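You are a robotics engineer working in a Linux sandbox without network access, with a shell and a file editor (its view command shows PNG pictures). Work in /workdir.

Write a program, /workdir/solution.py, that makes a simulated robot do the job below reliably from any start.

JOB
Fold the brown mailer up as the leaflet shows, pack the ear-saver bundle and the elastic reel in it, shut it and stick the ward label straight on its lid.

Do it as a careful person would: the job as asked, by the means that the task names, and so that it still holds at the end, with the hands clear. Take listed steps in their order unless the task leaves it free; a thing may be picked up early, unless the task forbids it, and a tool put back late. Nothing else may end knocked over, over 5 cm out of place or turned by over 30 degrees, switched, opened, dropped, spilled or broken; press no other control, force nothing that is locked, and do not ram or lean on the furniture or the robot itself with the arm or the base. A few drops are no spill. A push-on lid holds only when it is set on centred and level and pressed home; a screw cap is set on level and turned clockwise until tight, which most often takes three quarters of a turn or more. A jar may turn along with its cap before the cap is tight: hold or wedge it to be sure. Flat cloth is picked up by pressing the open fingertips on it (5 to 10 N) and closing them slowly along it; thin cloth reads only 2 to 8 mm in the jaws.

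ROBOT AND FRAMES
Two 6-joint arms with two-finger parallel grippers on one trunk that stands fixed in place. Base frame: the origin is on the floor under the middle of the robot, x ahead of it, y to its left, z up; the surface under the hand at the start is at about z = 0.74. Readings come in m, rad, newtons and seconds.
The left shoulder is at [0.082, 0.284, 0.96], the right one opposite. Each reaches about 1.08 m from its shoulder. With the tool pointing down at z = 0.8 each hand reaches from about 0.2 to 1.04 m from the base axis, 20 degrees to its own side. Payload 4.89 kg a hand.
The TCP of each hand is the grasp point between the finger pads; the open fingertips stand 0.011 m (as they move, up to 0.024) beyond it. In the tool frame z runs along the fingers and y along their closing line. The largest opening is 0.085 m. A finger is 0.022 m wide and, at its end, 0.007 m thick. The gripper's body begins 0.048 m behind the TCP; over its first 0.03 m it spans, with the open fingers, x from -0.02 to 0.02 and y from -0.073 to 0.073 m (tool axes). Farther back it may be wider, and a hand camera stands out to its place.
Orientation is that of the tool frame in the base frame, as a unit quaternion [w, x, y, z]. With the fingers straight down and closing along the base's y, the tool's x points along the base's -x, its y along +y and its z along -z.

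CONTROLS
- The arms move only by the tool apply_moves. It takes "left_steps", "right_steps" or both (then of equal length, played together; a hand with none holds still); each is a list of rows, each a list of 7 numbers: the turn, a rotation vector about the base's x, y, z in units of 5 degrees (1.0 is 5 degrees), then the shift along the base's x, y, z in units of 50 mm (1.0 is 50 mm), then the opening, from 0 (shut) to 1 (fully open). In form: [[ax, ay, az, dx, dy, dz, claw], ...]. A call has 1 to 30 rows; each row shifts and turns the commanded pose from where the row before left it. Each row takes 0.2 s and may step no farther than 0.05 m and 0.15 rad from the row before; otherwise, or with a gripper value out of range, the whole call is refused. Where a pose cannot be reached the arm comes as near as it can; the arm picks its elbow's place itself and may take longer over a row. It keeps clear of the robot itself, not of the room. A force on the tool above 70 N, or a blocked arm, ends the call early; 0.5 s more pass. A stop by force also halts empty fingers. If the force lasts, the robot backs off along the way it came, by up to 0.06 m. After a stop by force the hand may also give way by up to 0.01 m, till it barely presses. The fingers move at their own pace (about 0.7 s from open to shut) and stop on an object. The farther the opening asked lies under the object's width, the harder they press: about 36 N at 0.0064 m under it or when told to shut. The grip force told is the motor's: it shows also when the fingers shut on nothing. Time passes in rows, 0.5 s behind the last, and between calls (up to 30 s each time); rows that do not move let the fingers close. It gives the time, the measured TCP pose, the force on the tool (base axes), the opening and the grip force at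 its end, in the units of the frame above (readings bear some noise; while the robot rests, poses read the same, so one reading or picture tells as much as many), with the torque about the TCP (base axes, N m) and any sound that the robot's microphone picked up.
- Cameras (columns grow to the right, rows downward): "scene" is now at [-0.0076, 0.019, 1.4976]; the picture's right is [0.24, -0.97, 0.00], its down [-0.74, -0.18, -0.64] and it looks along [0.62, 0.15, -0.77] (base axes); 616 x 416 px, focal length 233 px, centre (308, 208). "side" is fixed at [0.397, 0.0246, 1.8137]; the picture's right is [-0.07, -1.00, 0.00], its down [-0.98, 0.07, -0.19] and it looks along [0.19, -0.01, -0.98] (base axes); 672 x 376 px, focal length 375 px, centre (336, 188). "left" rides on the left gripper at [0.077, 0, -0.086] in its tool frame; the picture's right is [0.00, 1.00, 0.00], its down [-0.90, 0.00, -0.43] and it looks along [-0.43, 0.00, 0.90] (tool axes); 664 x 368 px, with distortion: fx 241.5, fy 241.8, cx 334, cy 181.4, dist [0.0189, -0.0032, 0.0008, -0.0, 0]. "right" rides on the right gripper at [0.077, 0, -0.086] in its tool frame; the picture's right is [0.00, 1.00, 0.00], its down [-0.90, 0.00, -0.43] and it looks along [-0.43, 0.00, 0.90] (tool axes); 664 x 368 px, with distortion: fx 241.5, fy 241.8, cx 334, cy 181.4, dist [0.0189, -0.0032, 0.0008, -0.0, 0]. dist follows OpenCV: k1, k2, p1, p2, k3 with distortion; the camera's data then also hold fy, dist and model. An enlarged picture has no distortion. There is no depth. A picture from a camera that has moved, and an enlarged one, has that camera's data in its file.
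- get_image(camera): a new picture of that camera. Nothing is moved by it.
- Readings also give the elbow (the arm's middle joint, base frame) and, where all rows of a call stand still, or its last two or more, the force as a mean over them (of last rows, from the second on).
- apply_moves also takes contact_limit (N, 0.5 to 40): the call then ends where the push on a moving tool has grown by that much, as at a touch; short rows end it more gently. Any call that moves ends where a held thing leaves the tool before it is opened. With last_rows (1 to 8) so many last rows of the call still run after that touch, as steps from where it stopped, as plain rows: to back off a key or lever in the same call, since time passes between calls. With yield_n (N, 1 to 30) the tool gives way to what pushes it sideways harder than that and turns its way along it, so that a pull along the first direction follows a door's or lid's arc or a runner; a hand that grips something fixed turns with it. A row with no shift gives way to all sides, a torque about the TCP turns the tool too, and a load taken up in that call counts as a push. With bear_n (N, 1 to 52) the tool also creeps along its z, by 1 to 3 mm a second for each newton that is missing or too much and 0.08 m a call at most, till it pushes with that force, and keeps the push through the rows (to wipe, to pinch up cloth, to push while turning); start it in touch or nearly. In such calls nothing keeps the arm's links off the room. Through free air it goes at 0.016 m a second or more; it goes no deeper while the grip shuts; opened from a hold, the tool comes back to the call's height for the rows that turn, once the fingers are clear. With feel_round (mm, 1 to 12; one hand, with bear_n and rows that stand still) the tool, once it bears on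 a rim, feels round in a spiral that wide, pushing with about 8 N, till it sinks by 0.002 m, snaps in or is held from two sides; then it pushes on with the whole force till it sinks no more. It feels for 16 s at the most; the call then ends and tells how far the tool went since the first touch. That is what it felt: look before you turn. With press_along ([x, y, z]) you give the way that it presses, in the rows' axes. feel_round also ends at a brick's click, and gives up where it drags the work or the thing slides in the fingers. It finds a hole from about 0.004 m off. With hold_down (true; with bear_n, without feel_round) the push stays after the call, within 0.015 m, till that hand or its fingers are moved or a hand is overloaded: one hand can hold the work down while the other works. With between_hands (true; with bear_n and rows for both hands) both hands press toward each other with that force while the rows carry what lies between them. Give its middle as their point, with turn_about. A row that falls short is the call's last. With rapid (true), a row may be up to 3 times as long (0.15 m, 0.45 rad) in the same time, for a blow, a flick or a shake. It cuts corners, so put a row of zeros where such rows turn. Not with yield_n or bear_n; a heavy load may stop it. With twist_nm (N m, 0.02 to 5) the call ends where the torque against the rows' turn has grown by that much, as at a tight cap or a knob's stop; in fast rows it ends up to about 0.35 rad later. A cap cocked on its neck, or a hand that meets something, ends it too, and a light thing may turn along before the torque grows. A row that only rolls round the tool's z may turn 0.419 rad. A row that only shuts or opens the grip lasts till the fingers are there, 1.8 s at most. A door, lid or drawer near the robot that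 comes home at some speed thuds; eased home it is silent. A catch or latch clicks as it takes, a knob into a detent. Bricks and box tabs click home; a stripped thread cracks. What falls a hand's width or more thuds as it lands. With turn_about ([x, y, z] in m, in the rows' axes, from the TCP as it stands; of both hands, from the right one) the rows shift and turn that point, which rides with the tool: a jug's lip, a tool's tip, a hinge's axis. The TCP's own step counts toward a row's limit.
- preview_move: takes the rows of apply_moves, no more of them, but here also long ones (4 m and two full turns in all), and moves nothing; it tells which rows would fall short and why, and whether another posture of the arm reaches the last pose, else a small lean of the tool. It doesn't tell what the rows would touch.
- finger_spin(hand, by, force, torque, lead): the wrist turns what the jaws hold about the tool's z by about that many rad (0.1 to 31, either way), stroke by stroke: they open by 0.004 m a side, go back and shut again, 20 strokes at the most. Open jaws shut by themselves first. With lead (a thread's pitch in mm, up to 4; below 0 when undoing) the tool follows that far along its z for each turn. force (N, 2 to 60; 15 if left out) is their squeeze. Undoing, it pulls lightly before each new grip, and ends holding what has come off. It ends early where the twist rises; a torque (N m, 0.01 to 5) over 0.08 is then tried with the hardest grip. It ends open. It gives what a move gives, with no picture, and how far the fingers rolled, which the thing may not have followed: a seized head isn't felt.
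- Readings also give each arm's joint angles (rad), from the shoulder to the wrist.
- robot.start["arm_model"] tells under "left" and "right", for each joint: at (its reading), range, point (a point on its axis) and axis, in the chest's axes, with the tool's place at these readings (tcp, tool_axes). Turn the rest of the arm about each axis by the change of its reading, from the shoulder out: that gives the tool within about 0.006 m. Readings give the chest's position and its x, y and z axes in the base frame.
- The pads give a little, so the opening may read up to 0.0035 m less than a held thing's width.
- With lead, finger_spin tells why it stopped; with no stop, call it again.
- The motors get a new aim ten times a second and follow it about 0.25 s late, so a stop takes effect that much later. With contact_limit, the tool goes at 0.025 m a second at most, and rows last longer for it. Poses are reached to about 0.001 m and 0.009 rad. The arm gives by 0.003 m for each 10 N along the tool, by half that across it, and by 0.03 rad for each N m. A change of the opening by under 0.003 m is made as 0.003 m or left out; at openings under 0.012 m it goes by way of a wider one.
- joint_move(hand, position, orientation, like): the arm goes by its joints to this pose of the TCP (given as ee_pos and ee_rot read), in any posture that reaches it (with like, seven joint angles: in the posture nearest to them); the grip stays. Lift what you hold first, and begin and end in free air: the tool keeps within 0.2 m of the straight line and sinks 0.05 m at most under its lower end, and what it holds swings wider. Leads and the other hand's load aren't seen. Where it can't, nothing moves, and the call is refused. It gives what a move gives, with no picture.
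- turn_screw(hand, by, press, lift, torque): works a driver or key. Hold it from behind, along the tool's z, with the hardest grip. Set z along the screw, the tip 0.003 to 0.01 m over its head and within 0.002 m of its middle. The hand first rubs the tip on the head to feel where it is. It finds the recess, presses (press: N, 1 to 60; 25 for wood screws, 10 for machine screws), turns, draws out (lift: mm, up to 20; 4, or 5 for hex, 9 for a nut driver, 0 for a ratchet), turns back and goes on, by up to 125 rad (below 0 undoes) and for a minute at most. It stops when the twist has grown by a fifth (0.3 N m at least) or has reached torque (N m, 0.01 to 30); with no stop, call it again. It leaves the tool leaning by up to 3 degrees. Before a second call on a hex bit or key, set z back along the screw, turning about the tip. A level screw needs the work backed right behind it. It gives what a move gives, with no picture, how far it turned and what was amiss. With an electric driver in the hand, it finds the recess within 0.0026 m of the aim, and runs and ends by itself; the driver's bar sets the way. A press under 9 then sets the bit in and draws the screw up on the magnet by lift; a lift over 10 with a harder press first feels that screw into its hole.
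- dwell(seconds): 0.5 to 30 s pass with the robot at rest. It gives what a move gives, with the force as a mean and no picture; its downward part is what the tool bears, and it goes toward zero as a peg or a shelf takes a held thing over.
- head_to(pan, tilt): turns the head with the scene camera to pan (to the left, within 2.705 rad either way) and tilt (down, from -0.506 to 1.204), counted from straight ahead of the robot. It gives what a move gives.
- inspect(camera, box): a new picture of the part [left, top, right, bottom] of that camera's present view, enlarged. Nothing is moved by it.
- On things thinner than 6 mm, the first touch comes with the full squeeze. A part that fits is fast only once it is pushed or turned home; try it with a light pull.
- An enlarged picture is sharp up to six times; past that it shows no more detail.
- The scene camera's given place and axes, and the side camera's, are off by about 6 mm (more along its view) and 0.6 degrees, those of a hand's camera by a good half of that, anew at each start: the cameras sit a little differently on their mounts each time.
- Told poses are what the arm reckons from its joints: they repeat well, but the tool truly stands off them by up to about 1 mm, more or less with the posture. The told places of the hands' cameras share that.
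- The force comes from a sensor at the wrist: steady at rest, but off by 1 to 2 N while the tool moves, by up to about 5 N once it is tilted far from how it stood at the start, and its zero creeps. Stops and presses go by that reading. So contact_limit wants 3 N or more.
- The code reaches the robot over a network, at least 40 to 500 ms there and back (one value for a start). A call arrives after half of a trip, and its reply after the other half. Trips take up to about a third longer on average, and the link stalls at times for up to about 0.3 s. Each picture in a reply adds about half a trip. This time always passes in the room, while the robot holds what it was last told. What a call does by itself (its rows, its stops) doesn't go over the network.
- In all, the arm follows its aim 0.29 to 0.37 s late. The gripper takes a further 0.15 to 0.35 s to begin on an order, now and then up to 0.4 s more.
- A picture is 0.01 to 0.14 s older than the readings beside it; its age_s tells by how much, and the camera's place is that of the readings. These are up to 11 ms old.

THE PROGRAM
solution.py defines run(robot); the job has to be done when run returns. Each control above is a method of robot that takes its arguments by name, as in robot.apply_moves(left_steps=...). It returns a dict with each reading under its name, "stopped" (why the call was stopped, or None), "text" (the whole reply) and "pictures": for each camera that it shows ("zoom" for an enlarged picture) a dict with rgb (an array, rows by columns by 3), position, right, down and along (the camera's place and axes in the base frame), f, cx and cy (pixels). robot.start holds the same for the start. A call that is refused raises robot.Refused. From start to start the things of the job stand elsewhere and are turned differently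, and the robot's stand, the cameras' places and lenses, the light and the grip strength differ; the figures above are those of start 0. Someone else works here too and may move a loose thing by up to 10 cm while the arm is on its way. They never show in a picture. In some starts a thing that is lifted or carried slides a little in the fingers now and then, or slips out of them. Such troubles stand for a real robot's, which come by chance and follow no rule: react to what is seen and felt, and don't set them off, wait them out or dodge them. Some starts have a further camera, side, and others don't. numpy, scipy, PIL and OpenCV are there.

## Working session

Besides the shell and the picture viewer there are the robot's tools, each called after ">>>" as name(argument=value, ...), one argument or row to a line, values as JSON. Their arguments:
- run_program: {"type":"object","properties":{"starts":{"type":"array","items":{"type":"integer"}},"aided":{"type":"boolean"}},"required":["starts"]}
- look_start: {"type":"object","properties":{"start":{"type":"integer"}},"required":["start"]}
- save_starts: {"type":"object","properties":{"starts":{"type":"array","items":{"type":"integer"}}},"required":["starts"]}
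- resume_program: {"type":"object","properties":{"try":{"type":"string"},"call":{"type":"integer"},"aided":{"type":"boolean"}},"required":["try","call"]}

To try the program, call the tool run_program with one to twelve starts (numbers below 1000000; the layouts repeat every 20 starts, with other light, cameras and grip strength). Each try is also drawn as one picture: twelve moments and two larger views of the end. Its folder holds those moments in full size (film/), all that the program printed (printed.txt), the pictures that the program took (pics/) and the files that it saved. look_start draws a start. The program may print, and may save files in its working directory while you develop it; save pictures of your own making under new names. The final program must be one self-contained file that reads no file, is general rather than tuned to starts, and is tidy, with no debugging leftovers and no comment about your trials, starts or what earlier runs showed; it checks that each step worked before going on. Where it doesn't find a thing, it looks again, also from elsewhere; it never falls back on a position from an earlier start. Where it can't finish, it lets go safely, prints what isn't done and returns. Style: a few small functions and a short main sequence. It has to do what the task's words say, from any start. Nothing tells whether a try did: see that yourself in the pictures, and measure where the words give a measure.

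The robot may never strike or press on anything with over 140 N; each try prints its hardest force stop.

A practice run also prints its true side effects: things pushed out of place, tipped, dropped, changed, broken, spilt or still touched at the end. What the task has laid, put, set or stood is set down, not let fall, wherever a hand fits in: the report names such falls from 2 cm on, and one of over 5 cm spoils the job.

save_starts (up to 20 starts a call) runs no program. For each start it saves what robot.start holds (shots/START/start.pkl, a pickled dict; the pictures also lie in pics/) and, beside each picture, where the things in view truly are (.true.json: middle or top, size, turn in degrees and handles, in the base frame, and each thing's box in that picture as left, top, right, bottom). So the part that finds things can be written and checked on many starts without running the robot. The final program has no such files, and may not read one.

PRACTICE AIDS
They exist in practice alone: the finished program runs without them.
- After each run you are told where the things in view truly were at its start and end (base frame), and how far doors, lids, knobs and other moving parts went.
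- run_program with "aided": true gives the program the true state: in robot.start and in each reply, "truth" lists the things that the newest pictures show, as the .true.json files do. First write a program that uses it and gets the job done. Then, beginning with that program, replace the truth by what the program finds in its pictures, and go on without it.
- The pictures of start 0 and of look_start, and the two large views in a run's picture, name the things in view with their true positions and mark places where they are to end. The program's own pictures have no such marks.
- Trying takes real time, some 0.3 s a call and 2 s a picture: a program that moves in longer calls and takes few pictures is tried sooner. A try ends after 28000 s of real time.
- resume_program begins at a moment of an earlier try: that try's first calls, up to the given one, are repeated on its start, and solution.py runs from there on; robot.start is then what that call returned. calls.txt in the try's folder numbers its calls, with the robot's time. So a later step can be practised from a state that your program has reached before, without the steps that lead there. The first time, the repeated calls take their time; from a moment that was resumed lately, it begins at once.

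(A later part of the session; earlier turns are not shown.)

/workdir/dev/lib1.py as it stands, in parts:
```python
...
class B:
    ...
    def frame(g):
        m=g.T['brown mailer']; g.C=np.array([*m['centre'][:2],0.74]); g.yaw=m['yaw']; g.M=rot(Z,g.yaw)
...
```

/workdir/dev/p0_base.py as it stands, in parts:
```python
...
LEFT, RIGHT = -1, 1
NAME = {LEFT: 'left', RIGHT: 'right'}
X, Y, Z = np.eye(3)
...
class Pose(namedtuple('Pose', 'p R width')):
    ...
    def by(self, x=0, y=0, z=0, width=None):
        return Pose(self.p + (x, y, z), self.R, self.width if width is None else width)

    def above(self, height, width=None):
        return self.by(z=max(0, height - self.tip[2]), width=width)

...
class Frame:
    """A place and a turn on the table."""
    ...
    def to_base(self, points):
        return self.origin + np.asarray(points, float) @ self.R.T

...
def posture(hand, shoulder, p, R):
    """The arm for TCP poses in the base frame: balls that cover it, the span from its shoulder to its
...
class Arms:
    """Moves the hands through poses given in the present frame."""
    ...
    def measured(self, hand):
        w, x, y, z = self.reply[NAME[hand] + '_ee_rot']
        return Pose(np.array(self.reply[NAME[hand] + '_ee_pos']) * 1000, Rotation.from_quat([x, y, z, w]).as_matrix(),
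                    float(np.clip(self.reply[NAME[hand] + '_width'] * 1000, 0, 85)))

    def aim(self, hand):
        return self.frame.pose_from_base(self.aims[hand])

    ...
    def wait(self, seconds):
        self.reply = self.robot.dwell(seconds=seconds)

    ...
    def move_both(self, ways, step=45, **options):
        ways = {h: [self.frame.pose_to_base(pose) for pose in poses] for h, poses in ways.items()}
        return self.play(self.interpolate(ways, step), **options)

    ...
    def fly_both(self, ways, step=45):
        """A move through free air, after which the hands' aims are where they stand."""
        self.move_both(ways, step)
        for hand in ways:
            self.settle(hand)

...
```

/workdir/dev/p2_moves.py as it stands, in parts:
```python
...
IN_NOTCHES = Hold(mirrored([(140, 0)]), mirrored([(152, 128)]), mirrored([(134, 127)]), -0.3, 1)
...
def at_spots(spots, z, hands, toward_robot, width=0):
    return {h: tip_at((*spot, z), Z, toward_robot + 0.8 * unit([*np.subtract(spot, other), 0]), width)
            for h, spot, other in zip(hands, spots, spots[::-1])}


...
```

View /workdir/runs/070_start1011/film/10_153s.png

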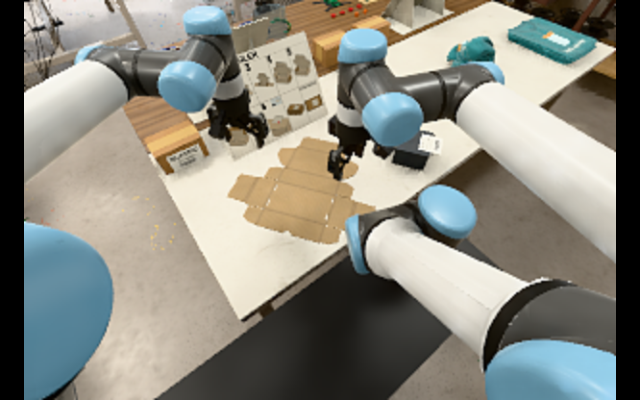

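View /workdir/runs/070_start1003/film.png

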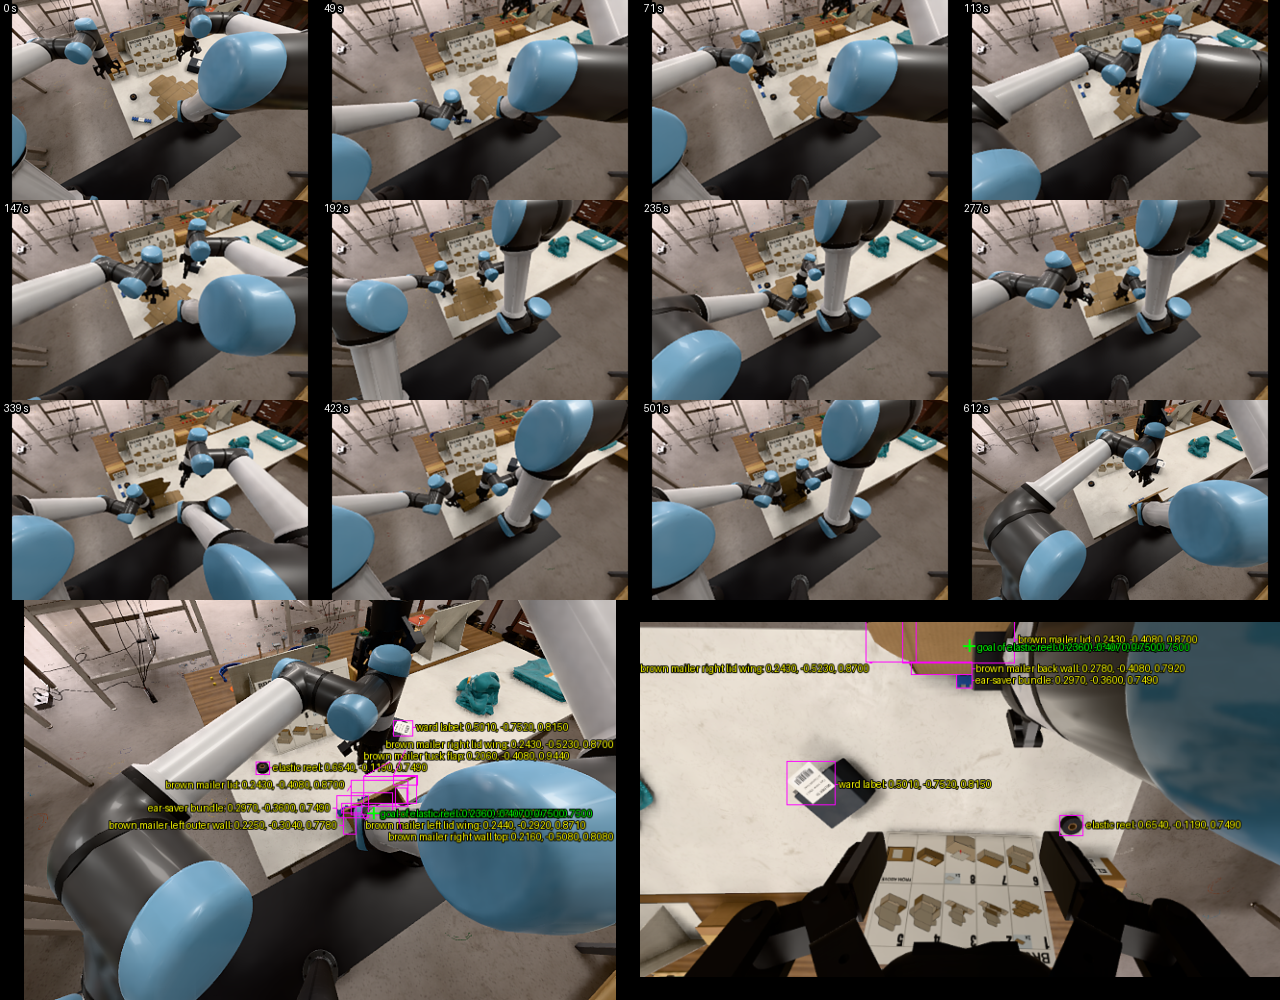

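```bash
cd /workdir; cat > /tmp/probe1.py <<'E'

def run(robot):
    np.set_printoptions(precision=1,suppress=True,linewidth=200)
    arms=Arms(robot); l,r=arms.aim(LEFT).tip,arms.aim(RIGHT).tip
    arms.frame=Frame(407,-280,-144); tr=-X@arms.frame.R
    entries=at_spots(IN_NOTCHES.entries,-0.3,(LEFT,RIGHT),tr)
    if np.linalg.norm(entries[LEFT].p-arms.aim(LEFT).p)>np.linalg.norm(entries[RIGHT].p-arms.aim(LEFT).p): entries=at_spots(IN_NOTCHES.entries,-0.3,(RIGHT,LEFT),tr)
    def show(tag):
        print(tag,arms.reply['time'],arms.reply.get('stopped'))
        for h in NAME:
            m=arms.measured(h); a=posture(h,arms.shoulder[h],m.p,m.R)
            print(' ',NAME[h],m.tip,m.R[:,2]*100,'span %.0f'%a.span,np.degrees(arms.reply[NAME[h]+'_joint angles']),arms.reply[NAME[h]+'_force'])
    show('start'); print({h:arms.frame.to_base(entries[h].tip) for h in NAME}); print(np.degrees(robot.start['arm_model']['right']['range']))
    start={h:arms.aim(h) for h in NAME}
    arms.fly_both({h:[entries[h].above(70)] for h in NAME}); show('70')
    for z in (50,35,22,12):
        try: arms.fly_both({h:[entries[h].by(z=z)] for h in NAME},10)
        except Failed as e: print(e)
        show(z)
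    arms.fly_both({h:[entries[h].above(70),start[h]] for h in NAME},20); show('back')
    try: arms.fly_both({h:[entries[h].above(70),entries[h].by(z=12)] for h in NAME})
    except Failed as e: print(arms.reply['text'][:900])
    show('fast'); arms.wait(1); show('rest')
E
cd dev; cat p0_base.py p1_view.py p2_moves.py /tmp/probe1.py > ../solution.py
```

```text
(no output)
```

>>> resume_program(
  try="070_start1011",
  call=53,
  aided=true,
)

```text
start 1011: the program ran to its end; ended at 170 s after 8 calls; force stops 0; side effects: none; picture: runs/071_start1011/film.png
truly, at the start (base frame, m): brown mailer middle [0.409, -0.354, 0.741], turned -150.0 degrees; ear-saver bundle middle [0.382, -0.084, 0.749], turned -46.0 degrees; brown mailer inside top [0.411, -0.357, 0.743], turned -150.0 degrees; elastic reel middle [0.52, -0.038, 0.749], turned -13.0 degrees; ward label middle [0.295, -0.737, 0.815], turned -57.0 degrees; brown mailer tuck flap middle [0.537, -0.577, 0.741], turned to -0.0 degrees (shut 90.0, open 0.0); label feeder middle [0.335, -0.711, 0.777], turned -57.0 degrees; brown mailer right lid wing middle [0.396, -0.563, 0.741], turned to 0.0 degrees (shut 90.0, open 0.0); brown mailer lid middle [0.496, -0.505, 0.741], turned to -0.0 degrees (shut 90.0, open 0.0); brown mailer right back ear middle [0.344, -0.491, 0.741], turned to 0.0 degrees (shut 90.0, open 0.0); brown mailer back wall middle [0.453, -0.43, 0.741], turned to -0.0 degrees (shut 90.0, open 0.0); brown mailer left lid wing middle [0.596, -0.448, 0.741], turned to 0.0 degrees (shut 90.0, open 0.0); brown mailer left front ear middle [0.475, -0.217, 0.741], turned to -0.0 degrees (shut 90.0, open 0.0); brown mailer left back ear middle [0.561, -0.367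, 0.741], turned to 0.0 degrees (shut 90.0, open 0.0); brown mailer right outer wall middle [0.292, -0.421, 0.741], turned to -0.0 degrees (shut 90.0, open 0.0); brown mailer left wall top middle [0.557, -0.27, 0.741], turned to 0.0 degrees (shut 90.0, open 0.0)
truly, at the end (base frame, m): brown mailer middle [0.41, -0.282, 0.742], turned -144.0 degrees; ear-saver bundle middle [0.582, -0.64, 0.749], turned 30.0 degrees; brown mailer inside top [0.413, -0.285, 0.743], turned -144.0 degrees; elastic reel middle [0.418, -0.639, 0.749], turned 164.0 degrees; ward label middle [0.295, -0.737, 0.815], turned -57.0 degrees; brown mailer left back ear middle [0.563, -0.279, 0.742], turned to 0.3 degrees (shut 90.0, open 0.0); brown mailer right back ear middle [0.36, -0.426, 0.742], turned to 0.3 degrees (shut 90.0, open 0.0); brown mailer left lid wing middle [0.606, -0.356, 0.742], turned to 0.4 degrees (shut 90.0, open 0.0); brown mailer right lid wing middle [0.419, -0.491, 0.742], turned to 0.4 degrees (shut 90.0, open 0.0); brown mailer right wall top middle [0.273, -0.382, 0.742], turned to -0.0 degrees (shut 90.0, open 0.0); brown mailer right outer wall middle [0.301, -0.361, 0.742], turned to 0.1 degrees (shut 90.0, open 0.0); brown mailer left outer wall middle [0.52, -0.203, 0.742], turned to 0.0 degrees (shut 90.0, open 0.0); brown mailer left wall top middle [0.548, -0.183, 0.742], turned to 0.0 degrees (shut 90.0, open 0.0); brown mailer right inner wall middle [0.245, -0.402, 0.742], turned to 0.0 degrees (shut 90.0, open 0.0); brown mailer left inner wall middle [0.576, -0.163, 0.742], turned to 0.0 degrees (shut 90.0, open 0.0); brown mailer back wall middle [0.462, -0.354, 0.742], turned to -0.0 degrees (shut 90.0, open 0.0)
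truly, parts that move: brown mailer tuck flap turns from 90 (shut) to 0 (open) degrees: -0 at the start, -0 to 0.3 on the way, 0.3 at the end; brown mailer right lid wing turns from 90 (shut) to 0 (open) degrees: 0 at the start, 0 to 0.4 on the way, 0.4 at the end; brown mailer lid turns from 90 (shut) to 0 (open) degrees: -0 at the start, -0 to -0 on the way, 0 at the end; brown mailer right back ear turns from 90 (shut) to 0 (open) degrees: 0 at the start, 0 to 0.3 on the way, 0.3 at the end; brown mailer back wall turns from 90 (shut) to 0 (open) degrees: -0 at the start, -0 to -0 on the way, -0 at the end; brown mailer left lid wing turns from 90 (shut) to 0 (open) degrees: 0 at the start, 0 to 0.4 on the way, 0.4 at the end; brown mailer left front ear turns from 90 (shut) to 0 (open) degrees: -0 at the start, -0 to 0.1 on the way, 0.1 at the end; brown mailer left back ear turns from 90 (shut) to 0 (open) degrees: 0 at the start, 0 to 0.3 on the way, 0.3 at the end
2.8 -199.5  960.2] [   0.1    0.2 -100. ] span 709 [ 43.3  40.6   0.   59.7 100.1  90.1  -9.7] [-0.6, -0.3, 0.3]
  right [ 295.6 -364.1  959.6] [   0.4    0.3 -100. ] span 272 [-20.5 -42.4   0.  141.4  99.1  89.8 -36.4] [-0.4, -0.8, 0.2]
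{-1: array([ 605.2, -294.2,  739.7]), 1: array([ 359.3, -472.9,  739.7])}
[[-170.  170.]
 [ -95.  112.]
 [   0.    0.]
 [   2.  164.]
 [ -66.  273.]
 [-170.  170.]
 [-175.  175.]]
70 156.4 None
  left [ 605.1 -294.   810. ] [   0.2   -0.1 -100. ] span 796 [44.1 69.2  0.  26.  95.3 90.  -8.9] [-0.7, 0.4, 0.3]
  right [ 359.  -472.5  810.5] [  -0.2   -0.  -100. ] span 209 [-36.  -10.5   0.  150.8 140.2  90.1 -51.9] [-0.6, 0.2, 0.2]
50 158.0 None
  left [ 605.1 -294.1  789.7] [  -0.5    0.3 -100. ] span 796 [44.1 70.5  0.  26.3 96.4 90.  -9.5] [0.1, 0.9, 0.8]
  right [ 359.3 -472.8  789.9] [  -0.2   -0.  -100. ] span 198 [-36.   -5.8   0.  152.3 146.4  90.1 -51.9] [-0.5, -0.5, 0.7]
35 159.3 None
  left [ 604.9 -293.8  774.4] [   0.2   -0.1 -100. ] span 792 [44.1 70.4  0.  28.7 99.3 90.  -8.9] [0.0, -0.1, 0.9]
  right [ 359.5 -472.8  775. ] [  -0.4   -0.1 -100. ] span 192 [-36.   -2.    0.  153.3 151.2  90.1 -51.9] [-0.6, -0.2, 0.6]
22 160.7 None
  left [ 606.2 -294.7  761.7] [   0.3   -0.4 -100. ] span 791 [ 44.1  71.3   0.   28.8 100.3  90.   -9. ] [-0.5, 0.6, 1.0]
  right [ 359.3 -473.   760.9] [   0.8    0.1 -100. ] span 183 [-36.5   1.6   0.  154.6 156.6  89.6 -52.4] [-0.2, -0.2, 0.3]
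12 162.1 None
  left [ 605.  -294.   751.8] [  -0.5    0.3 -100. ] span 792 [ 44.   72.1   0.   28.6 100.3  90.   -9. ] [-0.3, 0.6, 0.4]
  right [ 359.6 -473.   751.9] [  -0.2   -0.2 -100. ] span 183 [-36.    4.3   0.  154.5 158.8  90.1 -51.9] [-0.2, 0.1, 0.6]
back 165.6 None
  left [ 523.2 -199.3  960. ] [   0.3   -0.4 -100. ] span 707 [ 43.2  40.3   0.   60.2 100.8  89.9 -10.3] [-0.2, 0.3, 0.3]
  right [ 295.1 -364.1  959.8] [   0.4    0.3 -100. ] span 272 [-20.6 -42.6   0.  141.5  99.   89.8 -36.5] [-0.4, -0.5, -0.2]
fast 168.2 None
  left [ 605.3 -294.3  751.4] [   0.1    0.2 -100. ] span 791 [ 44.1  71.8   0.   29.2 101.   90.1  -8.8] [-0.5, -0.3, -0.5]
  right [ 359.1 -472.7  752.1] [   0.3   -0.4 -100. ] span 181 [-36.1   4.2   0.  154.8 159.3  90.1 -52.2] [-0.9, -0.5, 0.8]
rest 170.1 None
  left [ 605.2 -294.4  751.7] [   0.1    0.2 -100. ] span 791 [ 44.1  71.8   0.   29.2 101.1  90.1  -8.8] [-0.5, -0.1, 0.1]
  right [ 358.8 -472.7  752.2] [   0.3   -0.4 -100. ] span 181 [-36.2   4.1   0.  154.9 159.3  90.  -52.2] [-0.7, -0.4, 0.6]
```

```bash
cd /workdir; cat > /tmp/probe1.py <<'E'

def run(robot):
    np.set_printoptions(precision=1,suppress=True,linewidth=200)
    arms=Arms(robot)
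    arms.frame=Frame(407,-280,-144); tr=-X@arms.frame.R
    entries,holds=(at_spots(s,-0.3,(LEFT,RIGHT),tr) for s in (IN_NOTCHES.entries,IN_NOTCHES.spots))
    def show(tag):
        print(tag,arms.reply['time'],(arms.reply.get('stopped') or '')[:60],end=' ')
        for h in (RIGHT,):
            m=arms.measured(h); a=posture(h,arms.shoulder[h],m.p,m.R)
            print(m.tip,m.R[:,2]*100,'span %.0f'%a.span,np.degrees(arms.reply[NAME[h]+'_joint angles']),arms.reply[NAME[h]+'_force'],arms.reply['left_force'])
    start={h:arms.aim(h) for h in NAME}
    for k in range(3):
        arms.fly_both({h:[entries[h].above(70),entries[h].by(z=12)] for h in NAME}); show('over')
        try:
            if k<2: arms.move_both({h: [entries[h], holds[h]] for h in NAME}, 6); show('fast')
            else:
                for z in (6,3,0): arms.move_both({h: [entries[h].by(z=z)] for h in NAME}, 6); show(z)
                for t in (.33,.66,1): arms.move_both({h: [entries[h].by(*t*(holds[h].p-entries[h].p))] for h in NAME}, 6); show(t)
        except Failed as e: show('STOP')
        arms.fly_both({h:[arms.aim(h).by(z=20),entries[h].above(70),start[h]] for h in NAME},45)
E
cd dev; cat p0_base.py p1_view.py p2_moves.py /tmp/probe1.py > ../solution.py
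```

```text
(no output)
```

>>> resume_program(
  try="070_start1011",
  call=53,
  aided=true,
)

```text
start 1011: the program crashed; ended at 156 s after 1 calls; force stops 0; side effects: none; picture: runs/072_start1011/film.png
truly, at the start (base frame, m): brown mailer middle [0.409, -0.354, 0.741], turned -150.0 degrees; ear-saver bundle middle [0.382, -0.084, 0.749], turned -46.0 degrees; brown mailer inside top [0.411, -0.357, 0.743], turned -150.0 degrees; elastic reel middle [0.52, -0.038, 0.749], turned -13.0 degrees; ward label middle [0.295, -0.737, 0.815], turned -57.0 degrees; brown mailer tuck flap middle [0.537, -0.577, 0.741], turned to -0.0 degrees (shut 90.0, open 0.0); label feeder middle [0.335, -0.711, 0.777], turned -57.0 degrees; brown mailer right lid wing middle [0.396, -0.563, 0.741], turned to 0.0 degrees (shut 90.0, open 0.0); brown mailer lid middle [0.496, -0.505, 0.741], turned to -0.0 degrees (shut 90.0, open 0.0); brown mailer right back ear middle [0.344, -0.491, 0.741], turned to 0.0 degrees (shut 90.0, open 0.0); brown mailer back wall middle [0.453, -0.43, 0.741], turned to -0.0 degrees (shut 90.0, open 0.0); brown mailer left lid wing middle [0.596, -0.448, 0.741], turned to 0.0 degrees (shut 90.0, open 0.0); brown mailer left front ear middle [0.475, -0.217, 0.741], turned to -0.0 degrees (shut 90.0, open 0.0); brown mailer left back ear middle [0.561, -0.367, 0.741], turned to 0.0 degrees (shut 90.0, open 0.0); brown mailer right outer wall middle [0.292, -0.421, 0.741], turned to -0.0 degrees (shut 90.0, open 0.0); brown mailer left wall top middle [0.557, -0.27, 0.741], turned to 0.0 degrees (shut 90.0, open 0.0)
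truly, at the end (base frame, m): brown mailer middle [0.41, -0.282, 0.742], turned -144.0 degrees; ear-saver bundle middle [0.582, -0.64, 0.749], turned 30.0 degrees; brown mailer inside top [0.413, -0.285, 0.743], turned -144.0 degrees; elastic reel middle [0.418, -0.639, 0.749], turned 164.0 degrees; ward label middle [0.295, -0.737, 0.815], turned -57.0 degrees; brown mailer right outer wall middle [0.301, -0.361, 0.742], turned to 0.1 degrees (shut 90.0, open 0.0); brown mailer left outer wall middle [0.52, -0.203, 0.742], turned to 0.0 degrees (shut 90.0, open 0.0); brown mailer right back ear middle [0.36, -0.426, 0.742], turned to 0.3 degrees (shut 90.0, open 0.0); brown mailer left back ear middle [0.563, -0.279, 0.742], turned to 0.3 degrees (shut 90.0, open 0.0); brown mailer right wall top middle [0.273, -0.382, 0.742], turned to -0.0 degrees (shut 90.0, open 0.0); brown mailer back wall middle [0.462, -0.354, 0.742], turned to -0.0 degrees (shut 90.0, open 0.0); brown mailer left wall top middle [0.548, -0.183, 0.742], turned to 0.0 degrees (shut 90.0, open 0.0); brown mailer right front ear middle [0.258, -0.285, 0.742], turned to 0.0 degrees (shut 90.0, open 0.0); brown mailer left front ear middle [0.461, -0.139, 0.742], turned to 0.1 degrees (shut 90.0, open 0.0); brown mailer right inner wall middle [0.245, -0.402, 0.742], turned to 0.0 degrees (shut 90.0, open 0.0); brown mailer left inner wall middle [0.576, -0.163, 0.742], turned to 0.0 degrees (shut 90.0, open 0.0)
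truly, parts that move: brown mailer tuck flap turns from 90 (shut) to 0 (open) degrees: -0 at the start, -0 to -0 on the way, -0 at the end; brown mailer right lid wing turns from 90 (shut) to 0 (open) degrees: 0 at the start, 0 to 0 on the way, 0 at the end; brown mailer lid turns from 90 (shut) to 0 (open) degrees: -0 at the start, -0 to -0 on the way, -0 at the end; brown mailer right back ear turns from 90 (shut) to 0 (open) degrees: 0 at the start, 0 to 0.3 on the way, 0.3 at the end; brown mailer back wall turns from 90 (shut) to 0 (open) degrees: -0 at the start, -0 to -0 on the way, -0 at the end; brown mailer left lid wing turns from 90 (shut) to 0 (open) degrees: 0 at the start, 0 to 0 on the way, 0 at the end; brown mailer left front ear turns from 90 (shut) to 0 (open) degrees: -0 at the start, -0 to 0.1 on the way, 0.1 at the end; brown mailer left back ear turns from 90 (shut) to 0 (open) degrees: 0 at the start, 0 to 0.3 on the way, 0.3 at the end
Traceback (most recent call last):
  File "solution.py", line 1074, in run
    arms.fly_both({h:[entries[h].above(70),entries[h].by(z=12)] for h in NAME}); show('over')
    ~~~~~~~~~~~~~^^^^^^^^^^^^^^^^^^^^^^^^^^^^^^^^^^^^^^^^^^^^^^^^^^^^^^^^^^^^^^
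  File "solution.py", line 233, in fly_both
    self.move_both(ways, step)
    ~~~~~~~~~~~~~~^^^^^^^^^^^^
  File "solution.py", line 226, in move_both
    return self.play(self.interpolate(ways, step), **options)
           ~~~~~~~~~^^^^^^^^^^^^^^^^^^^^^^^^^^^^^^^^^^^^^^^^^
  File "solution.py", line 221, in play
    raise Failed('an arm did not get there: ' + (stopped or 'out of reach'))
<run_path>.Failed: an arm did not get there: stopped in row 4 (left hand): the arm was blocked (arm near the other arm); the commanded pose is now the measured one
```

```bash
cd /workdir; sed -i 's/(LEFT,RIGHT),tr/(RIGHT,LEFT),tr/' /tmp/probe1.py; cd dev; cat p0_base.py p1_view.py p2_moves.py /tmp/probe1.py > ../solution.py
```

```text
(no output)
```

>>> resume_program(
  try="070_start1011",
  call=53,
)

```text
start 1011: the program ran to its end; ended at 180 s after 12 calls; force stops 2, the hardest at 70 N; side effects: none; picture: runs/073_start1011/film.png
truly, at the start (base frame, m): brown mailer middle [0.409, -0.354, 0.741], turned -150.0 degrees; ear-saver bundle middle [0.382, -0.084, 0.749], turned -46.0 degrees; brown mailer inside top [0.411, -0.357, 0.743], turned -150.0 degrees; elastic reel middle [0.52, -0.038, 0.749], turned -13.0 degrees; ward label middle [0.295, -0.737, 0.815], turned -57.0 degrees; brown mailer tuck flap middle [0.537, -0.577, 0.741], turned to -0.0 degrees (shut 90.0, open 0.0); label feeder middle [0.335, -0.711, 0.777], turned -57.0 degrees; brown mailer right lid wing middle [0.396, -0.563, 0.741], turned to 0.0 degrees (shut 90.0, open 0.0); brown mailer lid middle [0.496, -0.505, 0.741], turned to -0.0 degrees (shut 90.0, open 0.0); brown mailer right back ear middle [0.344, -0.491, 0.741], turned to 0.0 degrees (shut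 90.0, open 0.0); brown mailer back wall middle [0.453, -0.43, 0.741], turned to -0.0 degrees (shut 90.0, open 0.0); brown mailer left lid wing middle [0.596, -0.448, 0.741], turned to 0.0 degrees (shut 90.0, open 0.0); brown mailer left front ear middle [0.475, -0.217, 0.741], turned to -0.0 degrees (shut 90.0, open 0.0); brown mailer left back ear middle [0.561, -0.367, 0.741], turned to 0.0 degrees (shut 90.0, open 0.0); brown mailer right outer wall middle [0.292, -0.421, 0.741], turned to -0.0 degrees (shut 90.0, open 0.0); brown mailer left wall top middle [0.557, -0.27, 0.741], turned to 0.0 degrees (shut 90.0, open 0.0)
truly, at the end (base frame, m): brown mailer middle [0.407, -0.282, 0.741], turned -144.0 degrees; ear-saver bundle middle [0.582, -0.64, 0.749], turned 30.0 degrees; brown mailer inside top [0.409, -0.285, 0.743], turned -144.0 degrees; elastic reel middle [0.418, -0.639, 0.749], turned 164.0 degrees; ward label middle [0.295, -0.737, 0.815], turned -57.0 degrees; brown mailer right outer wall middle [0.298, -0.362, 0.742], turned to 0.1 degrees (shut 90.0, open 0.0); brown mailer right wall top middle [0.27, -0.383, 0.742], turned to -0.0 degrees (shut 90.0, open 0.0); brown mailer left outer wall middle [0.516, -0.202, 0.742], turned to 0.0 degrees (shut 90.0, open 0.0); brown mailer left wall top middle [0.544, -0.182, 0.742], turned to 0.0 degrees (shut 90.0, open 0.0); brown mailer right inner wall middle [0.242, -0.403, 0.742], turned to 0.0 degrees (shut 90.0, open 0.0); brown mailer left inner wall middle [0.571, -0.161, 0.742], turned to 0.0 degrees (shut 90.0, open 0.0); brown mailer right front ear middle [0.255, -0.286, 0.742], turned to 0.0 degrees (shut 90.0, open 0.0); brown mailer right back ear middle [0.357, -0.426, 0.742], turned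 to 0.3 degrees (shut 90.0, open 0.0); brown mailer left back ear middle [0.559, -0.278, 0.742], turned to 0.0 degrees (shut 90.0, open 0.0); brown mailer left front ear middle [0.456, -0.138, 0.742], turned to 0.1 degrees (shut 90.0, open 0.0); brown mailer front wall middle [0.355, -0.212, 0.742], turned to -0.0 degrees (shut 90.0, open 0.0)
truly, parts that move: brown mailer tuck flap turns from 90 (shut) to 0 (open) degrees: -0 at the start, -0 to -0 on the way, -0 at the end; brown mailer right lid wing turns from 90 (shut) to 0 (open) degrees: 0 at the start, 0 to 0.4 on the way, 0.4 at the end; brown mailer lid turns from 90 (shut) to 0 (open) degrees: -0 at the start, -0 to -0 on the way, -0 at the end; brown mailer right back ear turns from 90 (shut) to 0 (open) degrees: 0 at the start, 0 to 0.3 on the way, 0.3 at the end; brown mailer back wall turns from 90 (shut) to 0 (open) degrees: -0 at the start, -0 to -0 on the way, -0 at the end; brown mailer left lid wing turns from 90 (shut) to 0 (open) degrees: 0 at the start, 0 to 0.4 on the way, 0.4 at the end; brown mailer left front ear turns from 90 (shut) to 0 (open) degrees: -0 at the start, -0 to 0.1 on the way, 0.1 at the end; brown mailer left back ear turns from 90 (shut) to 0 (open) degrees: 0 at the start, 0 to 0.3 on the way, 0 at the end
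over 156.8  [ 359.2 -472.1  752. ] [   0.    0. -100.] span 182 [-36.1   4.2   0.  154.7 158.9  90.  -51.6] [-0.3, 0.0, 0.0] [-0.5, 0.0, 0.6]
STOP 158.9 stopped in row 7 (right hand): the force on the tool passed  [ 364.5 -468.8  742.2] [   0.2    0.  -100. ] span 184 [-34.9   7.8   0.  154.4 162.2  89.9 -51. ] [-0.8, 0.1, 0.0] [0.2, 1.4, 0.7]
over 165.0  [ 359.6 -472.8  752.1] [  -0.4   -0.3 -100. ] span 183 [-35.9   4.4   0.  154.5 158.8  90.2 -51.9] [-0.7, 0.1, 0.6] [0.0, 0.1, 1.4]
fast 167.4  [ 373.7 -461.7  740.3] [   0.1    0.4 -100. ] span 192 [-32.9   9.1   0.  153.2 162.2  89.8 -48.8] [-0.6, -1.0, 1.8] [-0.1, 0.0, 0.5]
over 172.4  [ 359.5 -472.9  752.8] [  -0.3    1.  -100. ] span 184 [-36.5   4.    0.  154.3 157.9  89.7 -52.5] [-0.2, -0.1, 0.3] [-0.5, 0.7, 0.7]
6 173.8  [ 359.1 -472.6  745.7] [  -0.1   -0.4 -100. ] span 180 [-36.    6.2   0.  155.  161.3  90.2 -52. ] [0.0, 0.0, 0.5] [-0.8, 0.4, 0.4]
3 174.9  [ 359.3 -472.6  742.6] [  -0.1   -0.4 -100. ] span 179 [-36.    7.1   0.  155.1 162.3  90.2 -52. ] [-0.4, -0.2, 0.5] [-0.3, -0.1, 0.3]
0 176.1  [ 359.1 -472.6  740.2] [   0.1   -0.4 -100. ] span 178 [-36.    7.9   0.  155.2 163.2  90.2 -52. ] [-1.7, 0.5, 3.6] [-0.7, -0.6, 1.4]
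STOP 177.6 stopped in row 1 (right hand): the force on the tool passed  [ 363.7 -468.9  740.6] [  -0.2   -0.  -100. ] span 183 [-34.9   8.1   0.  154.5 162.5  90.1 -50.9] [-1.2, 0.7, -0.3] [-0.7, -0.3, 1.2]
```

```bash
cd /workdir
python3 - <<'E'
import glob,re,os
for d in sorted(glob.glob('/workdir/runs/06[2-9]*')):
    f=d+'/log.txt'
    if not os.path.exists(f): continue
    st=-1; o=[]
    for l in open(f):
        if l.startswith('=='): st=int(l.split()[1]); continue
        if 'carried' in l: o.append(f'{st+1}:{l.split()[2][0]}')
        if ' room ' in l: o.append(f'{st+1}'+re.sub(r'\(.*\) ?|\s+',' ',l.split('room',1)[1]).strip())
    n=int(d.split('start')[1])
    if n%20 in (3,6,11,12,13) or any(x[:2]=='3:' for x in o): print(os.path.basename(d),*o)
E
```

```text
062_start226
063_start226
064_start226 1[454 -285 264] -1 sup11,Larm-12 2[408 -274 275] 1 tip-58,Lroom-89,Rroom-81 3[408 -40 260]  tip-74,Lroom-35,Rroom-33
064_start232 1[426 -297 253] -1 Lfar10,Larm10,Rnear14 2[508 -212 267] -1 tip-58,Lroom-89,Rroom-86 3[512 -22 252]  tip-71,Lroom-35,Rroom-33
064_start233 1:b 1:r 1[428 -96 264] 1
064_start72 1[439 -290 251] -1 Lfar7,Lroom7 2[523 -225 270] -1 tip-58,Lroom-81,Rroom-81 3[504 -34 255]  tip-74,Lroom-35,Rroom-33
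065_start226
066_start226
066_start233 1:b 1:r 1[402 -246 261] -1 Larm12,Rnear8 2[403 -345 259] 1 3:b 3[551 -131 244]
066_start303 1:b 1:r 1[376 -197 267] -1 Rnear7,Rroom9 2[383 -264 271] 1 3:b 3[526 -104 248]
066_start311 1:b 1:r 1[392 -183 262] -1 2[416 -194 273] 1 3[439 -91 251]  Rnear13
069_start312 1[444 -285 254] -1 Lfar12,Lroom11 2[509 -215 266] -1 3:r 3[550 -125 251]
069_start326 1[450 -275 262] -1 sup3,Larm5 2[412 -267 275] 1 tip15 3[411 -32 261]
069_start333 1:b 1:r 1[376 -229 266] -1 Larm-2,Rnear-5 2[437 -379 276] -1 Rroom14 3:b 3:r 3[538 -140 245]  Rnear14
```

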